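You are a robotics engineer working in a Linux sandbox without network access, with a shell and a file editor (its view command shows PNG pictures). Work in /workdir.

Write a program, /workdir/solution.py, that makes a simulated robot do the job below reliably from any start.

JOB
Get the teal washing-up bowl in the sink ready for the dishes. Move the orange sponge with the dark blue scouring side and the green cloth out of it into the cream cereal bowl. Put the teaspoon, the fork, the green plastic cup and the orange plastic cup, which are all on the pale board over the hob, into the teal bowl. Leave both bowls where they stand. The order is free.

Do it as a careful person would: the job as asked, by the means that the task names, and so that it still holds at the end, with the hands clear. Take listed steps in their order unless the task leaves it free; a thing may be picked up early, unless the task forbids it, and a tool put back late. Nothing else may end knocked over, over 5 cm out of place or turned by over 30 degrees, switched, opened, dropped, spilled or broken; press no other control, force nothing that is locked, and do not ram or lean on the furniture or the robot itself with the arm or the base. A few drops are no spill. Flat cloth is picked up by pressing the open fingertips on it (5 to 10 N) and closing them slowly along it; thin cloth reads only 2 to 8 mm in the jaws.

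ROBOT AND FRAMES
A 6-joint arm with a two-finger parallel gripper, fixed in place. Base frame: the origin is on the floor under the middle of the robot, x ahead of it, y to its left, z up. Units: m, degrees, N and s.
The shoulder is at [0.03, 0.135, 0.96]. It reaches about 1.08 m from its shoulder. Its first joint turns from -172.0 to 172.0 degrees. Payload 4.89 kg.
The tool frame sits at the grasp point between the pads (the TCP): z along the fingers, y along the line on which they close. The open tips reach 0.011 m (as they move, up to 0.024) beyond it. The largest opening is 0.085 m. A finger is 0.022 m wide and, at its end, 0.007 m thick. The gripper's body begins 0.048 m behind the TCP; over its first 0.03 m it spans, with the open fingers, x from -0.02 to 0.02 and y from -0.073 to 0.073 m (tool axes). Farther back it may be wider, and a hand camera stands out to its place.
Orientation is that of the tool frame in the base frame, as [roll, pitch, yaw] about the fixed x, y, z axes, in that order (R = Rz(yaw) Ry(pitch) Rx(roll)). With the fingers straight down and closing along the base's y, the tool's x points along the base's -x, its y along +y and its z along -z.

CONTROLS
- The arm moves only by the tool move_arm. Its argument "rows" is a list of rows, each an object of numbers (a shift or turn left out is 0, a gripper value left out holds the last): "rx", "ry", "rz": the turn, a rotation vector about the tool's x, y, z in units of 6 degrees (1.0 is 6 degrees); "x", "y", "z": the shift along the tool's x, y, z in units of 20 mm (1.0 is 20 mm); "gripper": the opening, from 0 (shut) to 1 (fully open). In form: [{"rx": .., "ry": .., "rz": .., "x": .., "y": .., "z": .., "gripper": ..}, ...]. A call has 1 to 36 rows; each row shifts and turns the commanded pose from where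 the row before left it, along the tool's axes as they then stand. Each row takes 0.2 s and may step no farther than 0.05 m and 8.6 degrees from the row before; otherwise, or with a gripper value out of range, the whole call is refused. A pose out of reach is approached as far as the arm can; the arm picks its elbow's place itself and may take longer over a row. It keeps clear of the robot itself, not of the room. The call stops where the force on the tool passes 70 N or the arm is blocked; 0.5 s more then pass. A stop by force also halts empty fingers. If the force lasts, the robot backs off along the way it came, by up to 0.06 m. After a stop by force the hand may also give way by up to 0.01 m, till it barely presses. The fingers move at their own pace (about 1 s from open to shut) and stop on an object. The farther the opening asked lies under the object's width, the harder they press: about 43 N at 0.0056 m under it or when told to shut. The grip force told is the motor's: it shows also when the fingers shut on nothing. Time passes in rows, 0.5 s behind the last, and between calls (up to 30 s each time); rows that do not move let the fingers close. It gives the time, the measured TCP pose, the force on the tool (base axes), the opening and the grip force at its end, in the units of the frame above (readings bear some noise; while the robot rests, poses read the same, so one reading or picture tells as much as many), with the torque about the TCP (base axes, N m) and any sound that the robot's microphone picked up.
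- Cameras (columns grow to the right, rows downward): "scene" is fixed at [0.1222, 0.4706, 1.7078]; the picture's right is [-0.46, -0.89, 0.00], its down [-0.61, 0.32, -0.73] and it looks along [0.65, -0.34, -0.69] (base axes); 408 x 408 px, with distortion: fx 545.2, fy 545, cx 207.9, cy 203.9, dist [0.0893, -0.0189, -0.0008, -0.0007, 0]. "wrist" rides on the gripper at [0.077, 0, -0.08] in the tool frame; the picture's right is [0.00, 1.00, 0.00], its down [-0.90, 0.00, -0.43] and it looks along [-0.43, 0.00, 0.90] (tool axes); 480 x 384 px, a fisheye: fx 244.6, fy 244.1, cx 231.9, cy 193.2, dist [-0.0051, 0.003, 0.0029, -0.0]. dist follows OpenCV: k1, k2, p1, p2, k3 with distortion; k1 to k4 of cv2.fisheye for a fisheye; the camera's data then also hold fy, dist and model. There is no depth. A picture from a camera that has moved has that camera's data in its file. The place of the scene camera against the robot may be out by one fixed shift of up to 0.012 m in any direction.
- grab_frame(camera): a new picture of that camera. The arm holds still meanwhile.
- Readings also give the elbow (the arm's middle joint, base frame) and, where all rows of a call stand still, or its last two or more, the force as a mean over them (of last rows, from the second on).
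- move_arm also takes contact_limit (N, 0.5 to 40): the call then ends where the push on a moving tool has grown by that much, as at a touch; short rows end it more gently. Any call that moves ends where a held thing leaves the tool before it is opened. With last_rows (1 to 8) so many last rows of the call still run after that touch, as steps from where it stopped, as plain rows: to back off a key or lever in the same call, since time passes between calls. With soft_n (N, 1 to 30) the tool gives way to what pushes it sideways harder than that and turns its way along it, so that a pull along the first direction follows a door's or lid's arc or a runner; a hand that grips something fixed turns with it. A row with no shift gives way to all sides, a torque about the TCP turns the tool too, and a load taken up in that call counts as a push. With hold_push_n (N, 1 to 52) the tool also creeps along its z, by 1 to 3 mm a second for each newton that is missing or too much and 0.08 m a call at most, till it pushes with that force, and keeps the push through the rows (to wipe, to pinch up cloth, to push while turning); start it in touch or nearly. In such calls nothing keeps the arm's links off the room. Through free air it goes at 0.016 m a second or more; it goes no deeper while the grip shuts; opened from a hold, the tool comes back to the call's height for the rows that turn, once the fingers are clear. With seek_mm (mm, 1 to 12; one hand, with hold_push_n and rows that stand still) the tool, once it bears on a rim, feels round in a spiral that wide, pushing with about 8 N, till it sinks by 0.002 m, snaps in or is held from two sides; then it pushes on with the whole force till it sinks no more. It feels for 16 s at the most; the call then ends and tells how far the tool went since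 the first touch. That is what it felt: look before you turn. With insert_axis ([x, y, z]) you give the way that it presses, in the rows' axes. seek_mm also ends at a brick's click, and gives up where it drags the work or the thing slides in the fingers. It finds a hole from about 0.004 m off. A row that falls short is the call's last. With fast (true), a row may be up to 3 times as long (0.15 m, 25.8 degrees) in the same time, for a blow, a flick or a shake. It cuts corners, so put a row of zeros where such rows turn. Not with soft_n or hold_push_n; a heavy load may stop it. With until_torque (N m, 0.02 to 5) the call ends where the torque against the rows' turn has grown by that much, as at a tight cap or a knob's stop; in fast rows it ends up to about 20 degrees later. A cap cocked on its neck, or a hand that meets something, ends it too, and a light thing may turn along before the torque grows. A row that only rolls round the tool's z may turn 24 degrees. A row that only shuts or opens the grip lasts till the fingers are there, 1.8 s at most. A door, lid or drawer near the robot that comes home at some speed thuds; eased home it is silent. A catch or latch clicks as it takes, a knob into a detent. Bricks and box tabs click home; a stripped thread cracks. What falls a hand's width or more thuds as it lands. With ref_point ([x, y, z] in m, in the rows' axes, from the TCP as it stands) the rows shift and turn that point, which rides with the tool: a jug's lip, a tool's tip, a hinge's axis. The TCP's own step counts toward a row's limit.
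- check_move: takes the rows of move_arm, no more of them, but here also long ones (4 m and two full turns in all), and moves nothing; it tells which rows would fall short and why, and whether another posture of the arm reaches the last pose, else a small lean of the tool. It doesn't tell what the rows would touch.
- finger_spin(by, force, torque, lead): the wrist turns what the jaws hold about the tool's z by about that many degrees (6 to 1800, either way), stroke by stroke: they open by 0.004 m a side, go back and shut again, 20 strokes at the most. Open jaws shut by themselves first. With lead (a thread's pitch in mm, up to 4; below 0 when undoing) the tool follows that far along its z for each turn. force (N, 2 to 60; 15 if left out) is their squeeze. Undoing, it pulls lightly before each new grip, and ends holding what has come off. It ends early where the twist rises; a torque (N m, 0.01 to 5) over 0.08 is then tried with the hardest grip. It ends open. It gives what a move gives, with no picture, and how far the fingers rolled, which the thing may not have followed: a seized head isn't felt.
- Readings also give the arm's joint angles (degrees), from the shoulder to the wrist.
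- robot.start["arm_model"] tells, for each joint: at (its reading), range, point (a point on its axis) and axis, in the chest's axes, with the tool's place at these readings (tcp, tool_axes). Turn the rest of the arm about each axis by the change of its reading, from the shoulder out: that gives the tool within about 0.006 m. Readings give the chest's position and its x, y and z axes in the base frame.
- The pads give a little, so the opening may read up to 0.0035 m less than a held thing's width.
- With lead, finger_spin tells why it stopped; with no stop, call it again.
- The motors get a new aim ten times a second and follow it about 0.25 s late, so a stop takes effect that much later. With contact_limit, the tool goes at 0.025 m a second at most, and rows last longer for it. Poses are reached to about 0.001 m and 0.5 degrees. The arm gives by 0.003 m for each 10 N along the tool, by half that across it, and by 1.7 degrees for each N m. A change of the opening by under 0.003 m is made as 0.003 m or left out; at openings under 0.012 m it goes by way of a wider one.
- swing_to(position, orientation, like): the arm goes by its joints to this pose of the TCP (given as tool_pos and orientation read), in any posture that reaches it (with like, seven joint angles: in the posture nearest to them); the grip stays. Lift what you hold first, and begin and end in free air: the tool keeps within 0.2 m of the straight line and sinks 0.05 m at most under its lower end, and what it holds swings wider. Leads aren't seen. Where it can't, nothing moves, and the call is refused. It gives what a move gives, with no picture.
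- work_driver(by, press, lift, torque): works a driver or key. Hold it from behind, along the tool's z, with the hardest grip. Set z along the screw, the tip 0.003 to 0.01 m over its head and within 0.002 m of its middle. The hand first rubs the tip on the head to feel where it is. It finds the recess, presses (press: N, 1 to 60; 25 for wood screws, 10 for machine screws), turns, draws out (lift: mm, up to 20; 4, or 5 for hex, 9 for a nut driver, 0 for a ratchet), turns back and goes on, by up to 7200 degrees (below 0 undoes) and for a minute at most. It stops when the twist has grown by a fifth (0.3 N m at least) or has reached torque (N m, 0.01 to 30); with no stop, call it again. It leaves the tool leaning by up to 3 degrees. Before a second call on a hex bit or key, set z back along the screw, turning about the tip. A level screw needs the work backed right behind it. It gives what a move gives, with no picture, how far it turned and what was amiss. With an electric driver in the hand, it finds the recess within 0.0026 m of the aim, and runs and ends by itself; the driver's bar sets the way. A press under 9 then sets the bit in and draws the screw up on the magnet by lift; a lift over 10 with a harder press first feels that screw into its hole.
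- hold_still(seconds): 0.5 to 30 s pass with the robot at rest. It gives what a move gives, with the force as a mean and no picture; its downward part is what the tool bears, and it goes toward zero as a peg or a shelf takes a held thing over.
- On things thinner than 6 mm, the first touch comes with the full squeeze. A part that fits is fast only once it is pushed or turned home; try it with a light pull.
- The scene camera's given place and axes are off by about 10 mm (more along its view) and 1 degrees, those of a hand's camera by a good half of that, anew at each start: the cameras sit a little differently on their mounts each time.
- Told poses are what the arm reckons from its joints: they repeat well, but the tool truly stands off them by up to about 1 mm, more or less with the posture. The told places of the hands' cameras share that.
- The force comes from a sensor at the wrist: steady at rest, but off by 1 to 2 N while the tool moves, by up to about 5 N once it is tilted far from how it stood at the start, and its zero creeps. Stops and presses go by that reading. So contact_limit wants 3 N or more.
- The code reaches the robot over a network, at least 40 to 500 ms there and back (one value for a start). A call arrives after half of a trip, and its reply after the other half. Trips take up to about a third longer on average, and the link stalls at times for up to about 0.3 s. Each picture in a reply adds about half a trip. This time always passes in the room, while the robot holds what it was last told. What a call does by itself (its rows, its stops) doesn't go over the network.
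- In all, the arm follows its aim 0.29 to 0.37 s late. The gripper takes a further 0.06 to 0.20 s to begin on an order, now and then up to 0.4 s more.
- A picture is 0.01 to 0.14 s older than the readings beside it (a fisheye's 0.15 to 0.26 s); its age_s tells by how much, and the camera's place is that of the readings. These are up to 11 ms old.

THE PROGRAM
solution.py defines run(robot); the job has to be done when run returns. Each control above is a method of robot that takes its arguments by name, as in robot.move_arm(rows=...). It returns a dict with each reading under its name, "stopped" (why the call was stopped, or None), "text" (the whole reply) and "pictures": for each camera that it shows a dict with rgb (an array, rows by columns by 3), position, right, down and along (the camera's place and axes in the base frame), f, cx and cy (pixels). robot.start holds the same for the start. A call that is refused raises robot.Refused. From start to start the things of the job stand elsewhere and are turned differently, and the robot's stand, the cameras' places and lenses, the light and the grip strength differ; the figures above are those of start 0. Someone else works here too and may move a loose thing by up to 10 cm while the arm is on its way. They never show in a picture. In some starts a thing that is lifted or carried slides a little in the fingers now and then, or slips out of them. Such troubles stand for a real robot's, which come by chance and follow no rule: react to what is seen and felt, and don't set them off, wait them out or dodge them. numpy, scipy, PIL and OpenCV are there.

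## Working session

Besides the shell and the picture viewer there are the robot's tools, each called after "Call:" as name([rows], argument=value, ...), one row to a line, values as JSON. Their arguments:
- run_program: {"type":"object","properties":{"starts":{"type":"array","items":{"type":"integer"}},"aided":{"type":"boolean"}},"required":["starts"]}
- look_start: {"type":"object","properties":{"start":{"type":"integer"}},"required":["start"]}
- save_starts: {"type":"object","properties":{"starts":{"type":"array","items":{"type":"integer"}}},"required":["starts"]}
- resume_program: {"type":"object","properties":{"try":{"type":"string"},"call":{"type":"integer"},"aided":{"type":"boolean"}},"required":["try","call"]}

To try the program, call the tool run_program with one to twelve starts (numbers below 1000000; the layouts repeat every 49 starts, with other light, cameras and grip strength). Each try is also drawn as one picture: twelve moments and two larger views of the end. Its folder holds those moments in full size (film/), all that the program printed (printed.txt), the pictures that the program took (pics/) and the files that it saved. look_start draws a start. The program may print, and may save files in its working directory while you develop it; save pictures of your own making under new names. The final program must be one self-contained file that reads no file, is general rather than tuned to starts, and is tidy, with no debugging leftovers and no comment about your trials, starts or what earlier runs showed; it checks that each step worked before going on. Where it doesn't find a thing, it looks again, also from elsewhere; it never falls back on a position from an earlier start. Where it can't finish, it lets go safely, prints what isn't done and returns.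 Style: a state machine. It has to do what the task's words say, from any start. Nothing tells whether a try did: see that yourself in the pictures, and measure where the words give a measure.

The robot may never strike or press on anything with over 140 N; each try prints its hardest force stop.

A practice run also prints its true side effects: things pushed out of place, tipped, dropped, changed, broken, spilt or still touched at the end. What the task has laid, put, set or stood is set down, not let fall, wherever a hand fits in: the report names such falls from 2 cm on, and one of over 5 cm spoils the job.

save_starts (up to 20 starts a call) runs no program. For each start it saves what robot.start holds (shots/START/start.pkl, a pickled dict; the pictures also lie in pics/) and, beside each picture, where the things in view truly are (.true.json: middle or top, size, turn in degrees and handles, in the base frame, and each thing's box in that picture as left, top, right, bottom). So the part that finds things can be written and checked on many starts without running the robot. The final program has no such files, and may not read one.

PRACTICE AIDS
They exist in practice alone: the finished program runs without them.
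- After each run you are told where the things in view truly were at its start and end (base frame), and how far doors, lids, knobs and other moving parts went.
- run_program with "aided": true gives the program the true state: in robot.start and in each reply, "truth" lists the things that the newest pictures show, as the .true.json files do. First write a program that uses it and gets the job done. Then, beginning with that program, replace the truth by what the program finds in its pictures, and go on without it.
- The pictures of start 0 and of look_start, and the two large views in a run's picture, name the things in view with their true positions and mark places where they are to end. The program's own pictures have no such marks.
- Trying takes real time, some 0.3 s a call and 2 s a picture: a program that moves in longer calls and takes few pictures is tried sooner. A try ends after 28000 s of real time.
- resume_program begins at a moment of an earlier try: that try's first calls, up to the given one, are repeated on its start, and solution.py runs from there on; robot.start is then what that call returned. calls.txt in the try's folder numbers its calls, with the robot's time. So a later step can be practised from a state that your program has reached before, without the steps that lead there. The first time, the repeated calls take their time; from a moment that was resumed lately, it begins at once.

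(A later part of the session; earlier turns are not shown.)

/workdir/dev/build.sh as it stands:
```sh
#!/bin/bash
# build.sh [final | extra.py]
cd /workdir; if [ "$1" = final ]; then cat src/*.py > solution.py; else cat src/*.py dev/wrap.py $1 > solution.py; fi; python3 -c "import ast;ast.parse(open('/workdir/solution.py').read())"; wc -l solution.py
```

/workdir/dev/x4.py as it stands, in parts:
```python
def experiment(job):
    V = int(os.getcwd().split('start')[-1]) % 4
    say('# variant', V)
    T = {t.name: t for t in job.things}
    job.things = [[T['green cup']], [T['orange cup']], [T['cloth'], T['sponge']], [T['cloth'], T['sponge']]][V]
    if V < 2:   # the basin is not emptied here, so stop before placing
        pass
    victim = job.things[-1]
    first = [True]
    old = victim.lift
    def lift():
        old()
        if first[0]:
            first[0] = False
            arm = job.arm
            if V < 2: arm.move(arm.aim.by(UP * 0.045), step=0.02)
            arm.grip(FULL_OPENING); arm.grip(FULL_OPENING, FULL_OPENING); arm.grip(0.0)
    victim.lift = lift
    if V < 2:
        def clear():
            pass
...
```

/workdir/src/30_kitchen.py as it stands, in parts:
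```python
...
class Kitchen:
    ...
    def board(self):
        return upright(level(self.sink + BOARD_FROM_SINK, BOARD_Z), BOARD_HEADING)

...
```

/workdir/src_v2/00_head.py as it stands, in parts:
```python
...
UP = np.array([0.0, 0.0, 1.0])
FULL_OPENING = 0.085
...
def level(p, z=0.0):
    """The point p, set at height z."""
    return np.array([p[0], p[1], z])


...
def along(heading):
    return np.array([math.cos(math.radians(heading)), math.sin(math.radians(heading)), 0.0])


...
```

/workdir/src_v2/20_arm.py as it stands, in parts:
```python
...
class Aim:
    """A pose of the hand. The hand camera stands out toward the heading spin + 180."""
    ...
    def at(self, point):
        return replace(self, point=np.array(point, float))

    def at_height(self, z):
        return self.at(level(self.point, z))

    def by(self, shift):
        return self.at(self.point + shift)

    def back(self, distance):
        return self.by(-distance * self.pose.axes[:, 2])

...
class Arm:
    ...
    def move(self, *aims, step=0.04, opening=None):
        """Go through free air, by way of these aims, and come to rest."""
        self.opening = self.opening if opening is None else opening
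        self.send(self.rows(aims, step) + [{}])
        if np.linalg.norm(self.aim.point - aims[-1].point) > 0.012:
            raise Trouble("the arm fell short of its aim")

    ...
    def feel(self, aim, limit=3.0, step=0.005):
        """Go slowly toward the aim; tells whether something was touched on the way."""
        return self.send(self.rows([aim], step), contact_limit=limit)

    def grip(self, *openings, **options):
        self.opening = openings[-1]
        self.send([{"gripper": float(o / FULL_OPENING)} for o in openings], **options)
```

View /workdir/viz/s.png

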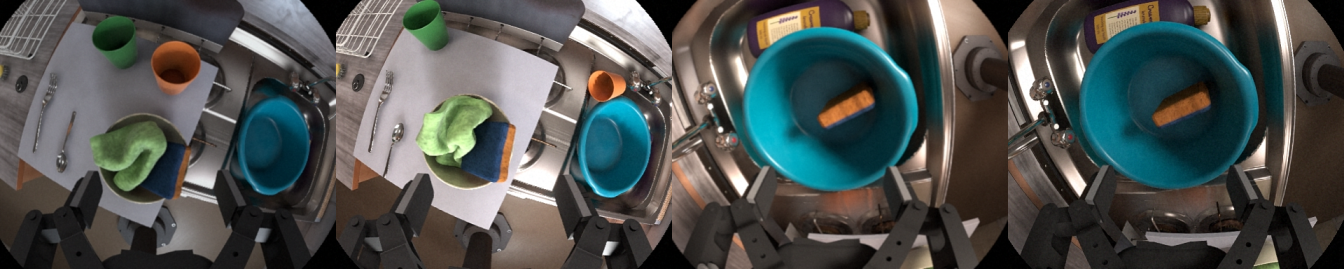

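```bash
cd /workdir && python3 - <<'EOF'
s=open('dev/x4.py').read()
s=s.replace("""            if V < 2: arm.move(arm.aim.by(UP * 0.045), step=0.02)
""","""            if V < 2:
                a = arm.aim
                b = replace(a, lean=a.lean - 62).at(job.kitchen.board.centre + [(0.03, -0.02)[V], 0.05, 0.075])
                arm.move(a.at_height(1.1), b.at_height(1.1), b.at_height(1.02), step=0.02); arm.feel(b.at_height(.95))
            else:
                a = arm.aim; b = Aim(level(job.kitchen.basin, .865) - .025 * along(a.spin + 90), a.spin, 33, a.spin + 90)
                arm.move(b.by(UP * .08), b, step=.02)
""").replace("arm.grip(FULL_OPENING); arm.grip(FULL_OPENING, FULL_OPENING); arm.grip(0.0)","arm.grip(FULL_OPENING if V < 2 else .055); arm.move(arm.aim.back(.06), arm.aim.back(.06).by(UP * .05)); arm.grip(0.0)")
open('dev/x4.py','w').write(s)
EOF
dev/build.sh dev/x4.py
```

```text
1576 solution.py
```

Call:
run_program(starts=[12,25,30,27], aided=true)

```text
start 12: the program ran to its end; ended at 209 s after 87 calls; force stops 0; side effects: none; picture: runs/027_start12/film.png
truly, at the start (base frame, m): scouring sponge middle [0.895, -0.229, 0.819]; cereal bowl middle [0.741, 0.193, 0.946], turned 78.0 degrees; microfibre cloth middle [0.874, -0.138, 0.792], its own corners [[0.818, -0.074, 0.842], [0.789, -0.21, 0.805], [0.925, -0.146, 0.812], [0.947, -0.11, 0.824]], 41% lying open; teaspoon middle [0.722, 0.335, 0.919], turned -9.0 degrees; washing-up bowl middle [0.866, -0.16, 0.824], turned -87.0 degrees; fork middle [0.74, 0.42, 0.923], turned 0.0 degrees; plastic cup middle [0.925, 0.127, 0.962], turned 141.0 degrees; plastic cup middle [0.92, 0.403, 0.962], turned -122.0 degrees
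truly, at the end (base frame, m): scouring sponge middle [0.741, 0.165, 0.977]; cereal bowl middle [0.74, 0.198, 0.946], turned 77.0 degrees; microfibre cloth middle [0.741, 0.222, 0.964], its own corners [[0.735, 0.233, 0.927], [0.711, 0.204, 0.922], [0.781, 0.228, 0.948], [0.764, 0.216, 0.923]], 15% lying open; teaspoon middle [0.722, 0.335, 0.919], turned -9.0 degrees; washing-up bowl middle [0.866, -0.161, 0.824], turned -87.0 degrees; fork middle [0.74, 0.42, 0.923], turned 0.0 degrees; plastic cup middle [0.925, 0.127, 0.962], turned 141.0 degrees; plastic cup middle [0.908, -0.16, 0.824], turned -158.0 degrees
truly, parts that move: flame guard turns from 0 (shut) to 94 (open) degrees: 94 at the start, 94 to 94 on the way, 94 at the end; rear ring knob turns from 0 (shut) to 150 (open) degrees: 0 at the start, 0 to 0 on the way, 0 at the end; front ring knob turns from 0 (shut) to 150 (open) degrees: 0 at the start, 0 to 0 on the way, 0 at the end; large ring knob turns from 0 (shut) to 150 (open) degrees: 0 at the start, 0 to 0 on the way, 0 at the end; folding leaf turns from 0 (shut) to 165 (open) degrees: -0 at the start, -0 to -0 on the way, -0 at the end; sink plug's pull ring turns from 0 (shut) to 180 (open) degrees: -0 at the start, -0 to -0 on the way, -0 at the end; worktop lid turns from 0 (shut) to 97 (open) degrees: 97 at the start, 97 to 97 on the way, 97 at the end; tap spout turns from 0 (shut) to 90 (open) degrees: 0 at the start, 0 to 0 on the way, 0 at the end
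LIFT: the arm fell short of its aim
The job is done.

start 25: the program ran to its end; ended at 178 s after 87 calls; force stops 0; side effects: none; picture: runs/027_start25/film.png
truly, at the start (base frame, m): scouring sponge middle [0.895, -0.279, 0.819]; cereal bowl middle [0.744, 0.1, 0.946], turned -89.0 degrees; microfibre cloth middle [0.874, -0.188, 0.792], its own corners [[0.818, -0.124, 0.842], [0.789, -0.26, 0.805], [0.925, -0.196, 0.812], [0.947, -0.16, 0.824]], 41% lying open; teaspoon middle [0.712, 0.265, 0.919], turned -138.0 degrees; washing-up bowl middle [0.866, -0.21, 0.824], turned -87.0 degrees; fork middle [0.681, 0.376, 0.923], turned 14.0 degrees; plastic cup middle [0.892, 0.104, 0.962], turned -114.0 degrees; plastic cup middle [0.919, 0.275, 0.962], turned -58.0 degrees
truly, at the end (base frame, m): scouring sponge middle [0.743, 0.07, 0.972]; cereal bowl middle [0.744, 0.103, 0.946], turned -89.0 degrees; microfibre cloth middle [0.75, 0.126, 0.969], its own corners [[0.725, 0.147, 0.943], [0.748, 0.087, 0.923], [0.77, 0.13, 0.928], [0.757, 0.151, 0.938]], 17% lying open; teaspoon middle [0.712, 0.265, 0.919], turned -138.0 degrees; washing-up bowl middle [0.866, -0.211, 0.824], turned -87.0 degrees; fork middle [0.681, 0.376, 0.923], turned 14.0 degrees; plastic cup middle [0.909, -0.211, 0.824], turned -136.0 degrees; plastic cup middle [0.919, 0.275, 0.962], turned -58.0 degrees
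truly, parts that move: flame guard turns from 0 (shut) to 94 (open) degrees: 94 at the start, 94 to 94 on the way, 94 at the end; front ring knob turns from 0 (shut) to 150 (open) degrees: 0 at the start, 0 to 0 on the way, 0 at the end; rear ring knob turns from 0 (shut) to 150 (open) degrees: 0 at the start, 0 to 0 on the way, 0 at the end; folding leaf turns from 0 (shut) to 165 (open) degrees: -0 at the start, -0 to -0 on the way, -0 at the end; large ring knob turns from 0 (shut) to 150 (open) degrees: 0 at the start, 0 to 0 on the way, 0 at the end; tap spout turns from 0 (shut) to 90 (open) degrees: 0 at the start, 0 to 0 on the way, 0 at the end; sink plug's pull ring turns from 0 (shut) to 180 (open) degrees: -0 at the start, -0 to -0 on the way, -0 at the end; worktop lid turns from 0 (shut) to 97 (open) degrees: 97 at the start, 97 to 97 on the way, 97 at the end
LIFT: the arm fell short of its aim
The job is done.

start 30: the program ran to its end; ended at 179 s after 83 calls; force stops 0; side effects: none; picture: runs/027_start30/film.png
truly, at the start (base frame, m): scouring sponge middle [0.895, -0.179, 0.819]; cereal bowl middle [0.715, 0.226, 0.946], turned 36.0 degrees; microfibre cloth middle [0.874, -0.088, 0.792], its own corners [[0.818, -0.024, 0.842], [0.789, -0.16, 0.805], [0.925, -0.096, 0.812], [0.947, -0.06, 0.824]], 41% lying open; teaspoon middle [0.653, 0.384, 0.919], turned 165.0 degrees; washing-up bowl middle [0.866, -0.11, 0.824], turned -87.0 degrees; fork middle [0.816, 0.444, 0.923], turned -114.0 degrees; plastic cup middle [0.918, 0.186, 0.962], turned -148.0 degrees; plastic cup middle [0.938, 0.337, 0.962], turned -31.0 degrees
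truly, at the end (base frame, m): scouring sponge middle [0.713, 0.199, 0.976]; cereal bowl middle [0.715, 0.236, 0.946], turned 36.0 degrees; microfibre cloth middle [0.725, 0.254, 0.965], its own corners [[0.69, 0.266, 0.93], [0.695, 0.229, 0.928], [0.763, 0.269, 0.982], [0.747, 0.271, 0.937]], 16% lying open; teaspoon middle [0.653, 0.384, 0.919], turned 165.0 degrees; washing-up bowl middle [0.866, -0.111, 0.824], turned -87.0 degrees; fork middle [0.816, 0.444, 0.923], turned -114.0 degrees; plastic cup middle [0.918, 0.186, 0.962], turned -148.0 degrees; plastic cup middle [0.938, 0.337, 0.962], turned -31.0 degrees
truly, parts that move: flame guard turns from 0 (shut) to 94 (open) degrees: 94 at the start, 94 to 94 on the way, 94 at the end; rear ring knob turns from 0 (shut) to 150 (open) degrees: 0 at the start, 0 to 0 on the way, 0 at the end; front ring knob turns from 0 (shut) to 150 (open) degrees: 0 at the start, 0 to 0 on the way, 0 at the end; large ring knob turns from 0 (shut) to 150 (open) degrees: 0 at the start, 0 to 0 on the way, 0 at the end; folding leaf turns from 0 (shut) to 165 (open) degrees: -0 at the start, -0 to -0 on the way, -0 at the end; sink plug's pull ring turns from 0 (shut) to 180 (open) degrees: -0 at the start, -0 to -0 on the way, -0 at the end; worktop lid turns from 0 (shut) to 97 (open) degrees: 97 at the start, 97 to 97 on the way, 97 at the end; tap spout turns from 0 (shut) to 90 (open) degrees: 0 at the start, 0 to 0 on the way, 0 at the end
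LIFT: the arm fell short of its aim
RECOVER: the arm fell short of its aim
The job is done.

start 27: the program ran to its end; ended at 191 s after 84 calls; force stops 0; side effects: none; picture: runs/027_start27/film.png
truly, at the start (base frame, m): scouring sponge middle [0.895, -0.229, 0.819]; cereal bowl middle [0.722, 0.16, 0.946], turned -10.0 degrees; microfibre cloth middle [0.874, -0.138, 0.792], its own corners [[0.818, -0.074, 0.842], [0.789, -0.21, 0.805], [0.925, -0.146, 0.812], [0.947, -0.11, 0.824]], 41% lying open; teaspoon middle [0.691, 0.333, 0.919], turned -139.0 degrees; washing-up bowl middle [0.866, -0.161, 0.824], turned -87.0 degrees; fork middle [0.74, 0.42, 0.923], turned 0.0 degrees; plastic cup middle [0.882, 0.189, 0.962], turned -75.0 degrees; plastic cup middle [0.871, 0.337, 0.962], turned 98.0 degrees
truly, at the end (base frame, m): scouring sponge middle [0.717, 0.133, 0.971]; cereal bowl middle [0.722, 0.166, 0.946], turned -11.0 degrees; microfibre cloth middle [0.731, 0.189, 0.966], its own corners [[0.711, 0.207, 0.932], [0.688, 0.172, 0.925], [0.756, 0.167, 0.926], [0.731, 0.216, 0.94]], 18% lying open; teaspoon middle [0.691, 0.333, 0.919], turned -139.0 degrees; washing-up bowl middle [0.866, -0.161, 0.824], turned -87.0 degrees; fork middle [0.74, 0.42, 0.923], turned 0.0 degrees; plastic cup middle [0.882, 0.189, 0.962], turned -75.0 degrees; plastic cup middle [0.871, 0.337, 0.962], turned 98.0 degrees; hob cover board middle [0.787, 0.279, 0.906], turned -93.0 degrees
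truly, parts that move: flame guard turns from 0 (shut) to 94 (open) degrees: 94 at the start, 94 to 94 on the way, 94 at the end; rear ring knob turns from 0 (shut) to 150 (open) degrees: 0 at the start, 0 to 0 on the way, 0 at the end; front ring knob turns from 0 (shut) to 150 (open) degrees: 0 at the start, 0 to 0 on the way, 0 at the end; large ring knob turns from 0 (shut) to 150 (open) degrees: 0 at the start, 0 to 0 on the way, 0 at the end; folding leaf turns from 0 (shut) to 165 (open) degrees: -0 at the start, -0 to -0 on the way, -0 at the end; sink plug's pull ring turns from 0 (shut) to 180 (open) degrees: -0 at the start, -0 to -0 on the way, -0 at the end; tap spout turns from 0 (shut) to 90 (open) degrees: 0 at the start, 0 to 0 on the way, 0 at the end; hot tap turns from 0 (shut) to 120 (open) degrees: 0 at the start, 0 to 0 on the way, 0 at the end
LIFT: the arm fell short of its aim
RECOVER: the arm fell short of its aim
The job is done.
```

```bash
cd /workdir && ls && wc -l src/*.py && cat dev/build.sh && ls tries 2>/dev/null | tail -20
```

```text
dev
pics
runs
shots
solution.py
src
src_v1
src_v2
start0
viz
  107 src/00_head.py
  129 src/10_view.py
  141 src/12_fit.py
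  116 src/14_cutlery.py
   35 src/16_soft.py
  161 src/20_arm.py
  158 src/30_kitchen.py
  472 src/40_things.py
  162 src/50_job.py
 1481 total
#!/bin/bash
# build.sh [final | extra.py]
cd /workdir; if [ "$1" = final ]; then cat src/*.py > solution.py; else cat src/*.py dev/wrap.py $1 > solution.py; fi; python3 -c "import ast;ast.parse(open('/workdir/solution.py').read())"; wc -l solution.py
```

```bash
cd /workdir && cat src/00_head.py src/20_arm.py
```

```text
"""Get the washing-up bowl ready: cloth and sponge into the cereal bowl, cutlery and cups in.

The file has four layers: geometry, vision, motion, and the state machine (class Job).
Lengths are in metres and angles in degrees, in the robot's base frame unless said otherwise.
"""
import itertools
import math
from collections import Counter
from dataclasses import dataclass, replace
from enum import Enum, auto
from functools import cached_property

import cv2
import numpy as np
from scipy import ndimage
from scipy.optimize import least_squares
from scipy.spatial import cKDTree
from scipy.spatial.transform import Rotation

# ---------------------------------------------------------------------------- geometry

UP = np.array([0.0, 0.0, 1.0])
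FULL_OPENING = 0.085

# Heights of the kitchen's surfaces.
BOARD_Z = 0.912
HOB_Z = 0.875
BASIN_FLOOR_Z = 0.774
BASIN_RIM_Z = 0.878
BOWL_RIM_Z = 0.98

# The board's middle as seen from the sink, its half sizes and its heading.
BOARD_FROM_SINK = np.array([-0.08, 0.44, 0.0])
BOARD_HALF = np.array([0.188, 0.189])
BOARD_HEADING = -3.0


def unit(v):
    v = np.asarray(v, float)
    return v / (np.linalg.norm(v, axis=-1, keepdims=True) + 1e-12)


def level(p, z=0.0):
    """The point p, set at height z."""
    return np.array([p[0], p[1], z])


def apart(a, b):
    """Distance in plan between points."""
    return np.hypot(a[..., 0] - b[..., 0], a[..., 1] - b[..., 1])


def along(heading):
    return np.array([math.cos(math.radians(heading)), math.sin(math.radians(heading)), 0.0])


def heading_of(v):
    return math.degrees(math.atan2(v[1], v[0]))


def wrap(angle):
    return (angle + 180.0) % 360.0 - 180.0


def turn(axis, angle):
    return Rotation.from_rotvec(unit(axis) * math.radians(angle)).as_matrix()


def tool_axes(spin, lean=0.0, toward=0.0):
    """Fingers down, spun about the vertical, then leaning with their tips toward a heading."""
    return turn(along(toward - 90), lean) @ turn(UP, spin) @ np.diag([-1.0, 1.0, -1.0])


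def rings(profile, count=36):
    """Points on a body of revolution, given as (radius, height) pairs."""
    a = np.arange(count) * 2 * np.pi / count
    return np.vstack([np.column_stack([r * np.cos(a), r * np.sin(a), np.full(count, z)])
                      for r, z in profile])


def corners(xs, ys, zs):
    return np.array(list(itertools.product(xs, ys, zs)), float)


def strung(knots, step=0.005):
    """Points along a polyline, about one step apart."""
    knots = np.array(knots, float)
    return np.vstack([np.linspace(a, b, 2 + int(np.linalg.norm(b - a) / step))
                      for a, b in zip(knots, knots[1:])])


@dataclass
class Pose:
    centre: np.ndarray
    axes: np.ndarray

    def apply(self, points):
        return self.centre + points @ self.axes.T

    def local(self, points):
        return (points - self.centre) @ self.axes


def upright(centre, heading=0.0):
    return Pose(np.array(centre, float), turn(UP, heading))


# ------------------------------------------------------------------------------ motion

class Trouble(Exception):
    """A step did not work; the state machine looks again and retries."""


@dataclass(frozen=True)
class Aim:
    """A pose of the hand. The hand camera stands out toward the heading spin + 180."""
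    point: np.ndarray
    spin: float
    lean: float = 0.0
    toward: float = 0.0

    @classmethod
    def of(cls, point, axes):
        lean, toward = math.degrees(math.acos(min(1, -axes[2, 2]))), heading_of(axes[:, 2])
        spin = heading_of((axes.T @ tool_axes(0, lean, toward))[0] * [1, -1, 0])
        return cls(np.array(point, float), spin, lean, toward)

    @cached_property
    def pose(self):
        return Pose(self.point, tool_axes(self.spin, self.lean, self.toward))

    def at(self, point):
        return replace(self, point=np.array(point, float))

    def at_height(self, z):
        return self.at(level(self.point, z))

    def by(self, shift):
        return self.at(self.point + shift)

    def back(self, distance):
        return self.by(-distance * self.pose.axes[:, 2])

    def turned(self, angle):
        """Turned about the vertical, which keeps a held thing as level as it was."""
        return replace(self, spin=self.spin + angle, toward=self.toward + angle)


def hand_balls(opening):
    """The hand and its camera as balls in the tool frame: centres and radii."""
    half, tip = opening / 2, tip_reach(opening)
    balls = [(0, 0, z, 0.044) for z in (-0.1, -0.14, -0.19, -0.24)] + [(0.07, 0, -0.098, 0.028)]
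    for x, y in itertools.product((-1, 1), repeat=2):
        balls += [(0.006 * x, (half + 0.003) * y, tip - 0.005, 0.005),
                  (0.005 * x, (half + 0.005) * y, tip - 0.024, 0.007),
                  (0.007 * x, (half + 0.014) * y, tip - 0.052, 0.012),
                  (0.005 * x, (half / 4 + 0.046) * y, -0.072, 0.016)]
    balls = np.array(balls)
    return balls[:, :3], balls[:, 3]


def clearance(tree, aims, opening):
    """The least gap between the hand, at any of these aims, and the obstacle points."""
    centres, radii = hand_balls(opening)
    return (tree.query(np.array([aim.pose.apply(centres) for aim in aims]))[0] - radii).min()


class Arm:
    """The robot's arm: what it can reach, and moves along straight lines."""

    def __init__(self, robot):
        self.robot = robot
        model, chest = robot.start["arm_model"], np.array(robot.start["chest position"])
        joints, axes = np.array(model["point"]) + chest, unit(model["axis"])
        self.base = level(joints[0], joints[1][2])
        self.length = sum(np.linalg.norm(np.cross(joints[b] - joints[a], axes[1]))
                          for a, b in ((1, 3), (3, 4)))
        self.side = (joints[5] - self.base) @ axes[1]
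        self.neck = (joints[4] - joints[6]) @ axes[5]
        self.hand = (np.array(model["tcp"]) + chest - joints[5]) @ axes[6]
        self.opening = min(robot.start["width"], FULL_OPENING)
        self.note(robot.start)

    def note(self, reply):
        axes = Rotation.from_euler("xyz", reply["orientation"], degrees=True).as_matrix()
        self.aim = Aim.of(reply["tool_pos"], axes)
        self.width, self.squeeze = reply["width"], reply["grasp_force"]

    @property
    def gripping(self):
        return self.width > 0.001 and self.squeeze > 2

    def azimuth(self, point):
        return heading_of(point - self.base)

    def posture(self, aim):
        """The arm's spare reach, the first joint's angle and the wrist's roll at this aim."""
        x, _, z = aim.pose.axes.T
        wrist = aim.point - self.hand * z - self.base
        swing = heading_of(wrist) - math.degrees(math.asin(self.side / math.hypot(*wrist[:2])))
        neck = unit(np.cross(z, along(swing + 90)))
        forearm = wrist - self.neck * neck
        roll = heading_of((-x @ neck, -x @ np.cross(z, neck)))
        return self.length - math.hypot(forearm @ along(swing), forearm[2]), swing, roll

    def reaches(self, *aims):
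        return all(spare > 0.01 and abs(roll) < 171 for spare, _, roll in map(self.posture, aims))

    def within_reach(self, aim):
        """The aim, drawn toward the robot as far as need be."""
        while self.posture(aim)[0] <= 0.01:
            aim = aim.by(-0.005 * along(self.azimuth(aim.point)))
        return aim

    def coordinates(self, aim):
        """Point, spin and lean as numbers to interpolate; the spin keeps off the wrist's stop."""
        _, swing, roll = self.posture(aim)
        spin = swing - roll + wrap(aim.spin - swing + roll)
        return np.r_[aim.point, spin, aim.lean * along(aim.toward)[:2]]

    def rows(self, aims, step):
        rows, pose, here = [], self.aim.pose, self.coordinates(self.aim)
        for there in map(self.coordinates, aims):
            d = there - here
            count = max(np.linalg.norm(d[:3]) / step, (abs(d[3]) + math.hypot(*d[4:])) / 8, 1)
            for c in np.linspace(here, there, math.ceil(count) + 1)[1:]:
                to = Aim(c[:3], c[3], math.hypot(*c[4:]), heading_of(c[4:])).pose
                twist = Rotation.from_matrix(pose.axes.T @ to.axes).as_rotvec(degrees=True)
                values = np.r_[pose.local(to.centre) / 0.02, twist / 6]
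                rows.append(dict(zip(("x", "y", "z", "rx", "ry", "rz"), map(float, values))))
                pose = to
            here = there
        return rows

    def send(self, rows, **options):
        """Run rows. Tells whether a touch ended them; any other stop is trouble."""
        rows = [{"gripper": float(self.opening / FULL_OPENING), **row} for row in rows]
        for first in range(0, len(rows), 36):
            reply = self.robot.move_arm(rows=rows[first:first + 36], **options)
            self.note(reply)
            if reply["stopped"]:
                if "contact_limit" in options and "as was asked" in reply["stopped"]:
                    return True
                raise Trouble(reply["stopped"])
        return False

    def move(self, *aims, step=0.04, opening=None):
        """Go through free air, by way of these aims, and come to rest."""
        self.opening = self.opening if opening is None else opening
        self.send(self.rows(aims, step) + [{}])
        if np.linalg.norm(self.aim.point - aims[-1].point) > 0.012:
            raise Trouble("the arm fell short of its aim")

    def travel(self, aim, height, **options):
        """Rise to a safe height, cross over, and go down to the aim."""
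        ends = [self.within_reach(end.at_height(height)) if end.point[2] < height - 0.004 else end
                for end in (self.aim, aim)]
        self.move(*ends, aim, **options)

    def feel(self, aim, limit=3.0, step=0.005):
        """Go slowly toward the aim; tells whether something was touched on the way."""
        return self.send(self.rows([aim], step), contact_limit=limit)

    def grip(self, *openings, **options):
        self.opening = openings[-1]
        self.send([{"gripper": float(o / FULL_OPENING)} for o in openings], **options)
```

```bash
cd /workdir && cat src/30_kitchen.py src/50_job.py
```

```text
# ----------------------------------------------------------------------------- kitchen

CUPS = ("orange cup", "green cup")
BASIN_WALL = [(0.075, BASIN_FLOOR_Z), (0.083, 0.785), (0.1, 0.834), (0.113, 0.87),
              (0.12, BASIN_RIM_Z), (0.137, 0.876)]
BOWL_WALL = [(0.035, 0.92), (0.058, 0.94), (0.075, BOWL_RIM_Z)]

# Points on the things (own frames) and on the furniture (from the sink) to keep the hand off.
SKINS = {
    "basin": rings(strung(BASIN_WALL), 120),
    "bowl": rings(strung(BOWL_WALL), 72),
    **dict.fromkeys(CUPS, rings(strung(CUP_WALL + [(0, CUP_HEIGHT / 2)]), 36)),
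    **{name: strung([(x, side * y, 0) for side in (1, -1) for x, y in half[::side]])
       for name, half in CUTLERY.items()},
    "sponge": corners(*[np.linspace(-h, h, 9) for h in SPONGE_HALF]),
}
SPOUT = strung([(0.092, -0.055, 0.99), (0.1, -0.055, 1.025), (0.15, -0.056, 1.04),
                (0.2, -0.057, 1.01), (0.207, -0.057, 0.87)])
FURNITURE = np.vstack([
    (SPOUT[:, None] + 0.012 * np.vstack([np.eye(3), -np.eye(3)])).reshape(-1, 3),
    corners((0.159, 0.18), np.arange(0.24, 0.63, 0.01), np.arange(0.9, 1.055, 0.01)),
    corners((0.234,), np.arange(-0.33, 0.66, 0.015), np.arange(0.9, 1.2, 0.015)),
    corners(np.arange(-0.5, 0.24, 0.02), (-0.325,), np.arange(0.86, 1.5, 0.02)),
])

CRUISE_Z = 1.08


class Kitchen:
    """The robot's picture of the place, and the looks that keep it up to date."""

    def __init__(self, robot):
        self.robot, self.arm, self.camera = robot, Arm(robot), Camera()
        self.sink = None
        self.poses = {}
        self.carried = None

    @property
    def board(self):
        return upright(level(self.sink + BOARD_FROM_SINK, BOARD_Z), BOARD_HEADING)

    @property
    def basin(self):
        return self.poses["basin"].centre

    @property
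    def bowl(self):
        return self.poses["bowl"].centre

    @property
    def way_in(self):
        """A point over the washing-up bowl that is clear of the tap."""
        return level(self.basin + [-0.03, 0, 0], 1.0)

    def on_board(self, points, inset=0.0):
        return (abs(self.board.local(points)[..., :2]) < BOARD_HALF - inset).all(-1)

    def in_basin(self, points):
        return apart(points, self.basin) < 0.115

    def put_away(self, name):
        return name in self.poses and self.in_basin(self.poses[name].centre)

    def ground(self, points):
        """The height of whatever a thing would rest on at these points."""
        z = np.where(self.on_board(points), BOARD_Z, HOB_Z)
        for middle, wall in ((self.basin, BASIN_WALL), (self.bowl, BOWL_WALL)):
            r = apart(points, middle)
            z = np.where(r < wall[-1][0], np.interp(r, *zip(*wall)), z)
        return z

    def obstacles(self, *without):
        return cKDTree(np.vstack([FURNITURE + self.sink] + [
            pose.apply(SKINS[name]) for name, pose in self.poses.items() if name not in without]))

    def withdraw(self):
        """Draw the hand back along its fingers, and up into free air."""
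        arm = self.arm
        if arm.aim.point[2] < CRUISE_Z - 0.01:
            path = [arm.aim.back(0.05)]
            if self.in_basin(arm.aim.point):
                path += [path[0].at_height(max(path[0].point[2], 0.96)), arm.aim.at(self.way_in)]
            arm.move(*path, arm.within_reach(path[-1].at_height(CRUISE_Z + 0.04)), step=0.02)

    def snap(self):
        picture = self.robot.grab_frame(camera="wrist")["pictures"]["wrist"]
        view = View(picture, self.camera, self.arm.aim.pose, self.arm.width,
                    self.carried.colours if self.carried else ())
        self.notice_moves(view)
        return view

    def notice_moves(self, view):
        """Keep track of what stands on the board, in case somebody has moved it."""
        for name in ("bowl",) + CUPS:
            old = self.poses.get(name)
            if old and self.on_board(old.centre) and old.axes[2, 2] > 0.9:
                new = find_upright([view], SHAPES[name], plan_grid(old.centre, 0.12, 0.12, 0.01), 0.7)
                if new and apart(new.centre, old.centre) > 0.02:
                    self.poses[name] = new

    def overhead(self, point, z):
        """An aim at height z from which the camera looks straight down on the point."""
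        toward = self.arm.azimuth(point) + 8
        aim = Aim(level(point, z) - 0.036 * along(toward), toward - 180, 25, toward)
        return self.arm.within_reach(aim)

    def look_from(self, aim):
        self.arm.travel(self.arm.within_reach(aim), CRUISE_Z, opening=FULL_OPENING)
        return self.snap()

    def look_over(self, point, z):
        return self.look_from(self.overhead(point, z))

    def look_around(self):
        """Wide views of the counter, one by one: without moving, then from several places."""
        yield self.snap()
        yield View(self.robot.grab_frame(camera="scene")["pictures"]["scene"], Camera())
        for y in (0.0, -0.2, 0.2):
            yield self.look_over(np.array([0.6, y, 0.0]), 1.24)

    def look_at_basin(self):
        view = self.look_over(self.basin + [-0.03, 0.01, 0], CRUISE_Z)
        self.follow("basin", [view])
        return view

    def look_at_bowl(self):
        view = self.look_over(self.bowl + [0, -0.02, 0], 1.12)
        self.follow("bowl", [view])
        return view

    def look_at_board(self):
        return [self.look_over(self.board.centre + shift, 1.14)
                for shift in ([0, -0.13, 0], [0.02, 0.06, 0], [-0.12, 0.03, 0])]

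    def follow(self, name, views):
        """Find a bowl again, at or near its last place; if it is hidden, that place stands."""
        spots = plan_grid(self.poses[name].centre, 0.12, 0.12, 0.01)
        self.poses[name] = find_upright(views, SHAPES[name], spots) or self.poses[name]

    def balance_colours(self, view):
        """Take the board to be a neutral grey."""
        spots = self.board.apply(plan_grid(np.array([-0.03, 0.05, 0]), 0.13, 0.11, 0.015))
        pixels = view.project(spots)
        rgb = view.sample(view.rgb, pixels)[view.sample(view.clear, pixels) > 0.99] + 1e-3
        self.camera.gain = self.camera.gain / np.median(rgb / rgb.mean(1, keepdims=True), 0)

    def board_clutter(self, views):
        plan = PlanMap(self.board.centre + UP * CUTLERY_RISE, 0.21)
        covers = [pose.apply(SHAPES[name].hull) for name, pose in self.poses.items()
                  if name in ("bowl",) + CUPS]
        return plan, *plan.clutter(views, self.on_board(plan.points, 0.006), covers)

    def cutlery_on_board(self, views):
        plan, odd, seen = self.board_clutter(views)
        pieces = {name: self.poses.get(name) for name in CUTLERY if not self.put_away(name)}
        return plan.find_cutlery(pieces, odd, seen, 0.25)


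# ----------------------------------------------------------------------- state machine

class State(Enum):
    LOCATE = auto()
    SURVEY = auto()
    CHOOSE = auto()
    FIND = auto()
    GRASP = auto()
    LIFT = auto()
    PLACE = auto()
    VERIFY = auto()
    RECOVER = auto()
    LET_GO = auto()
    REVIEW = auto()
    PARK = auto()
    DONE = auto()


class Job:
    """Each state is a method that does its step and names the next state, or raises Trouble."""

    MOST_TRIES = 6
    AFTER_TROUBLE = {State.RECOVER: State.LET_GO, State.LET_GO: State.PARK, State.PARK: State.DONE}

    def __init__(self, robot):
        self.robot, self.kitchen = robot, Kitchen(robot)
        self.arm = self.kitchen.arm
        self.things = [kind(name, self.kitchen) for kind, name in (
            (Cloth, "cloth"), (Sponge, "sponge"), (Cutlery, "teaspoon"), (Cutlery, "fork"),
            (Cup, "green cup"), (Cup, "orange cup"))]
        self.thing = None
        self.done, self.tries = set(), Counter()

    def run(self):
        state = State.LOCATE
        while state is not State.DONE:
            try:
                state = getattr(self, state.name.lower())()
            except (Trouble, self.robot.Refused) as trouble:
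                print(f"{state.name}: {trouble}")
                state = self.AFTER_TROUBLE.get(state, State.RECOVER)
        left = [thing.name for thing in self.things if thing not in self.done]
        print(f"Not done, not seen in its bowl: {', '.join(left)}." if left else "The job is done.")

    def another_try(self, step, most=MOST_TRIES):
        self.tries[step] += 1
        return self.tries[step] <= most

    def locate(self):
        """Find the washing-up bowl roughly; it tells where the sink and the hob are."""
        if not self.another_try(State.LOCATE, 3):
            return State.DONE
        self.kitchen.poses = {}
        spots = plan_grid(np.array([0.8, 0.0, 0.0]), 0.35, 0.6, 0.015)
        for view in self.kitchen.look_around():
            basin = find_upright([view], SHAPES["basin"], spots, 0.4)
            if basin:
                self.kitchen.sink = basin.centre
                return State.SURVEY
        raise Trouble("the teal bowl is not in sight")

    def survey(self):
        """Look from several sides, calibrate the hand camera, and note what stands where."""
        kitchen, arm = self.kitchen, self.arm
        board, rise = kitchen.board.centre, 0.025 * (self.tries[State.LOCATE] - 1)
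        first = arm.within_reach(Aim(kitchen.sink + [-0.14, 0.31, 1.16 + rise], 0))
        arm.move(arm.aim.at([arm.aim.point[0], first.point[1], 1.22]), opening=FULL_OPENING)
        kitchen.balance_colours(kitchen.look_from(first))
        views = [kitchen.snap(), kitchen.look_from(first.by([0, -0.09, 0]).turned(-85)),
                 kitchen.look_over(board + [0.02, 0.04, 0], 1.14 + rise),
                 kitchen.look_over(board + [0, -0.16, 0], 1.14 + rise),
                 kitchen.look_over(kitchen.sink + [-0.03, 0.01, 0], CRUISE_Z + rise)]
        middles = {"basin": kitchen.sink, "bowl": level(board),
                   **dict.fromkeys(CUPS, board + UP * CUP_HEIGHT / 2)}
        poses = {name: upright(spot) for name, middle in middles.items() for spot in
                 likely_spots(views, SHAPES[name], plan_grid(middle, 0.21, 0.21, 0.01), 1)}
        if poses:
            calibrate(views, poses)
        poses = {name: pose for name, pose in poses.items() if fit(views, SHAPES[name], pose)[1] > 0.3}
        if not {"basin", "bowl"} <= set(poses):
            raise Trouble("the two bowls are not both in sight")
        kitchen.poses, kitchen.sink = poses, poses["basin"].centre
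        poses.update(kitchen.cutlery_on_board(views[:4]))
        return State.CHOOSE

    def choose(self):
        for thing in self.things:
            if thing not in self.done and self.another_try(thing):
                self.thing = thing
                return State.FIND
        return State.REVIEW

    def find(self):
        """A thing that is nowhere to be picked up may have landed in its bowl already."""
        print(f"Moving the {self.thing.name}.")
        return State.GRASP if self.thing.find() else State.VERIFY

    def grasp(self):
        self.thing.grasp()
        self.thing.take_in_hand()
        return State.LIFT

    def lift(self):
        self.thing.lift()
        self.thing.check_hold()
        return State.PLACE

    def place(self):
        self.thing.place()
        return State.VERIFY

    def verify(self):
        if not self.thing.arrived():
            raise Trouble(f"the {self.thing.name} is not seen in its bowl")
        self.done.add(self.thing)
        return State.CHOOSE

    def recover(self):
        """Get clear; then go on with a thing that is still in the hand, or look for it anew."""
        kitchen, arm = self.kitchen, self.arm
        if self.thing is None:
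            return State.LOCATE
        if kitchen.carried and arm.gripping:
            kitchen.withdraw()
            return State.PLACE if self.another_try(self.thing) else State.LET_GO
        if arm.gripping:
            arm.grip(min(arm.width + 0.02, FULL_OPENING))
        kitchen.carried = None
        if self.thing not in self.done:
            self.thing.remember(None)
        kitchen.withdraw()
        return State.CHOOSE

    def let_go(self):
        """Give up on the thing in the hand, without dropping it."""
        if self.kitchen.carried and self.arm.gripping:
            self.thing.put_back()
        self.kitchen.carried = None
        self.kitchen.withdraw()
        return State.CHOOSE

    def review(self):
        """Look whether everything is in its bowl; what is not gets a second round."""
        if not self.another_try(State.REVIEW, 2):
            return State.PARK
        for name in CUTLERY:
            self.kitchen.poses.pop(name, None)
        left = self.kitchen.cutlery_on_board(self.kitchen.look_at_board())
        self.done = {thing for thing in self.things if thing.name not in left and thing.arrived()}
        if len(self.done) == len(self.things) or self.tries[State.REVIEW] > 1:
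            return State.PARK
        for thing in self.things:
            self.tries[thing] = self.MOST_TRIES // 2
        return State.CHOOSE

    def park(self):
        self.arm.travel(self.kitchen.overhead(self.kitchen.sink + [-0.25, 0.2, 0], 1.22), CRUISE_Z)
        return State.DONE


def run(robot):
    Job(robot).run()
```

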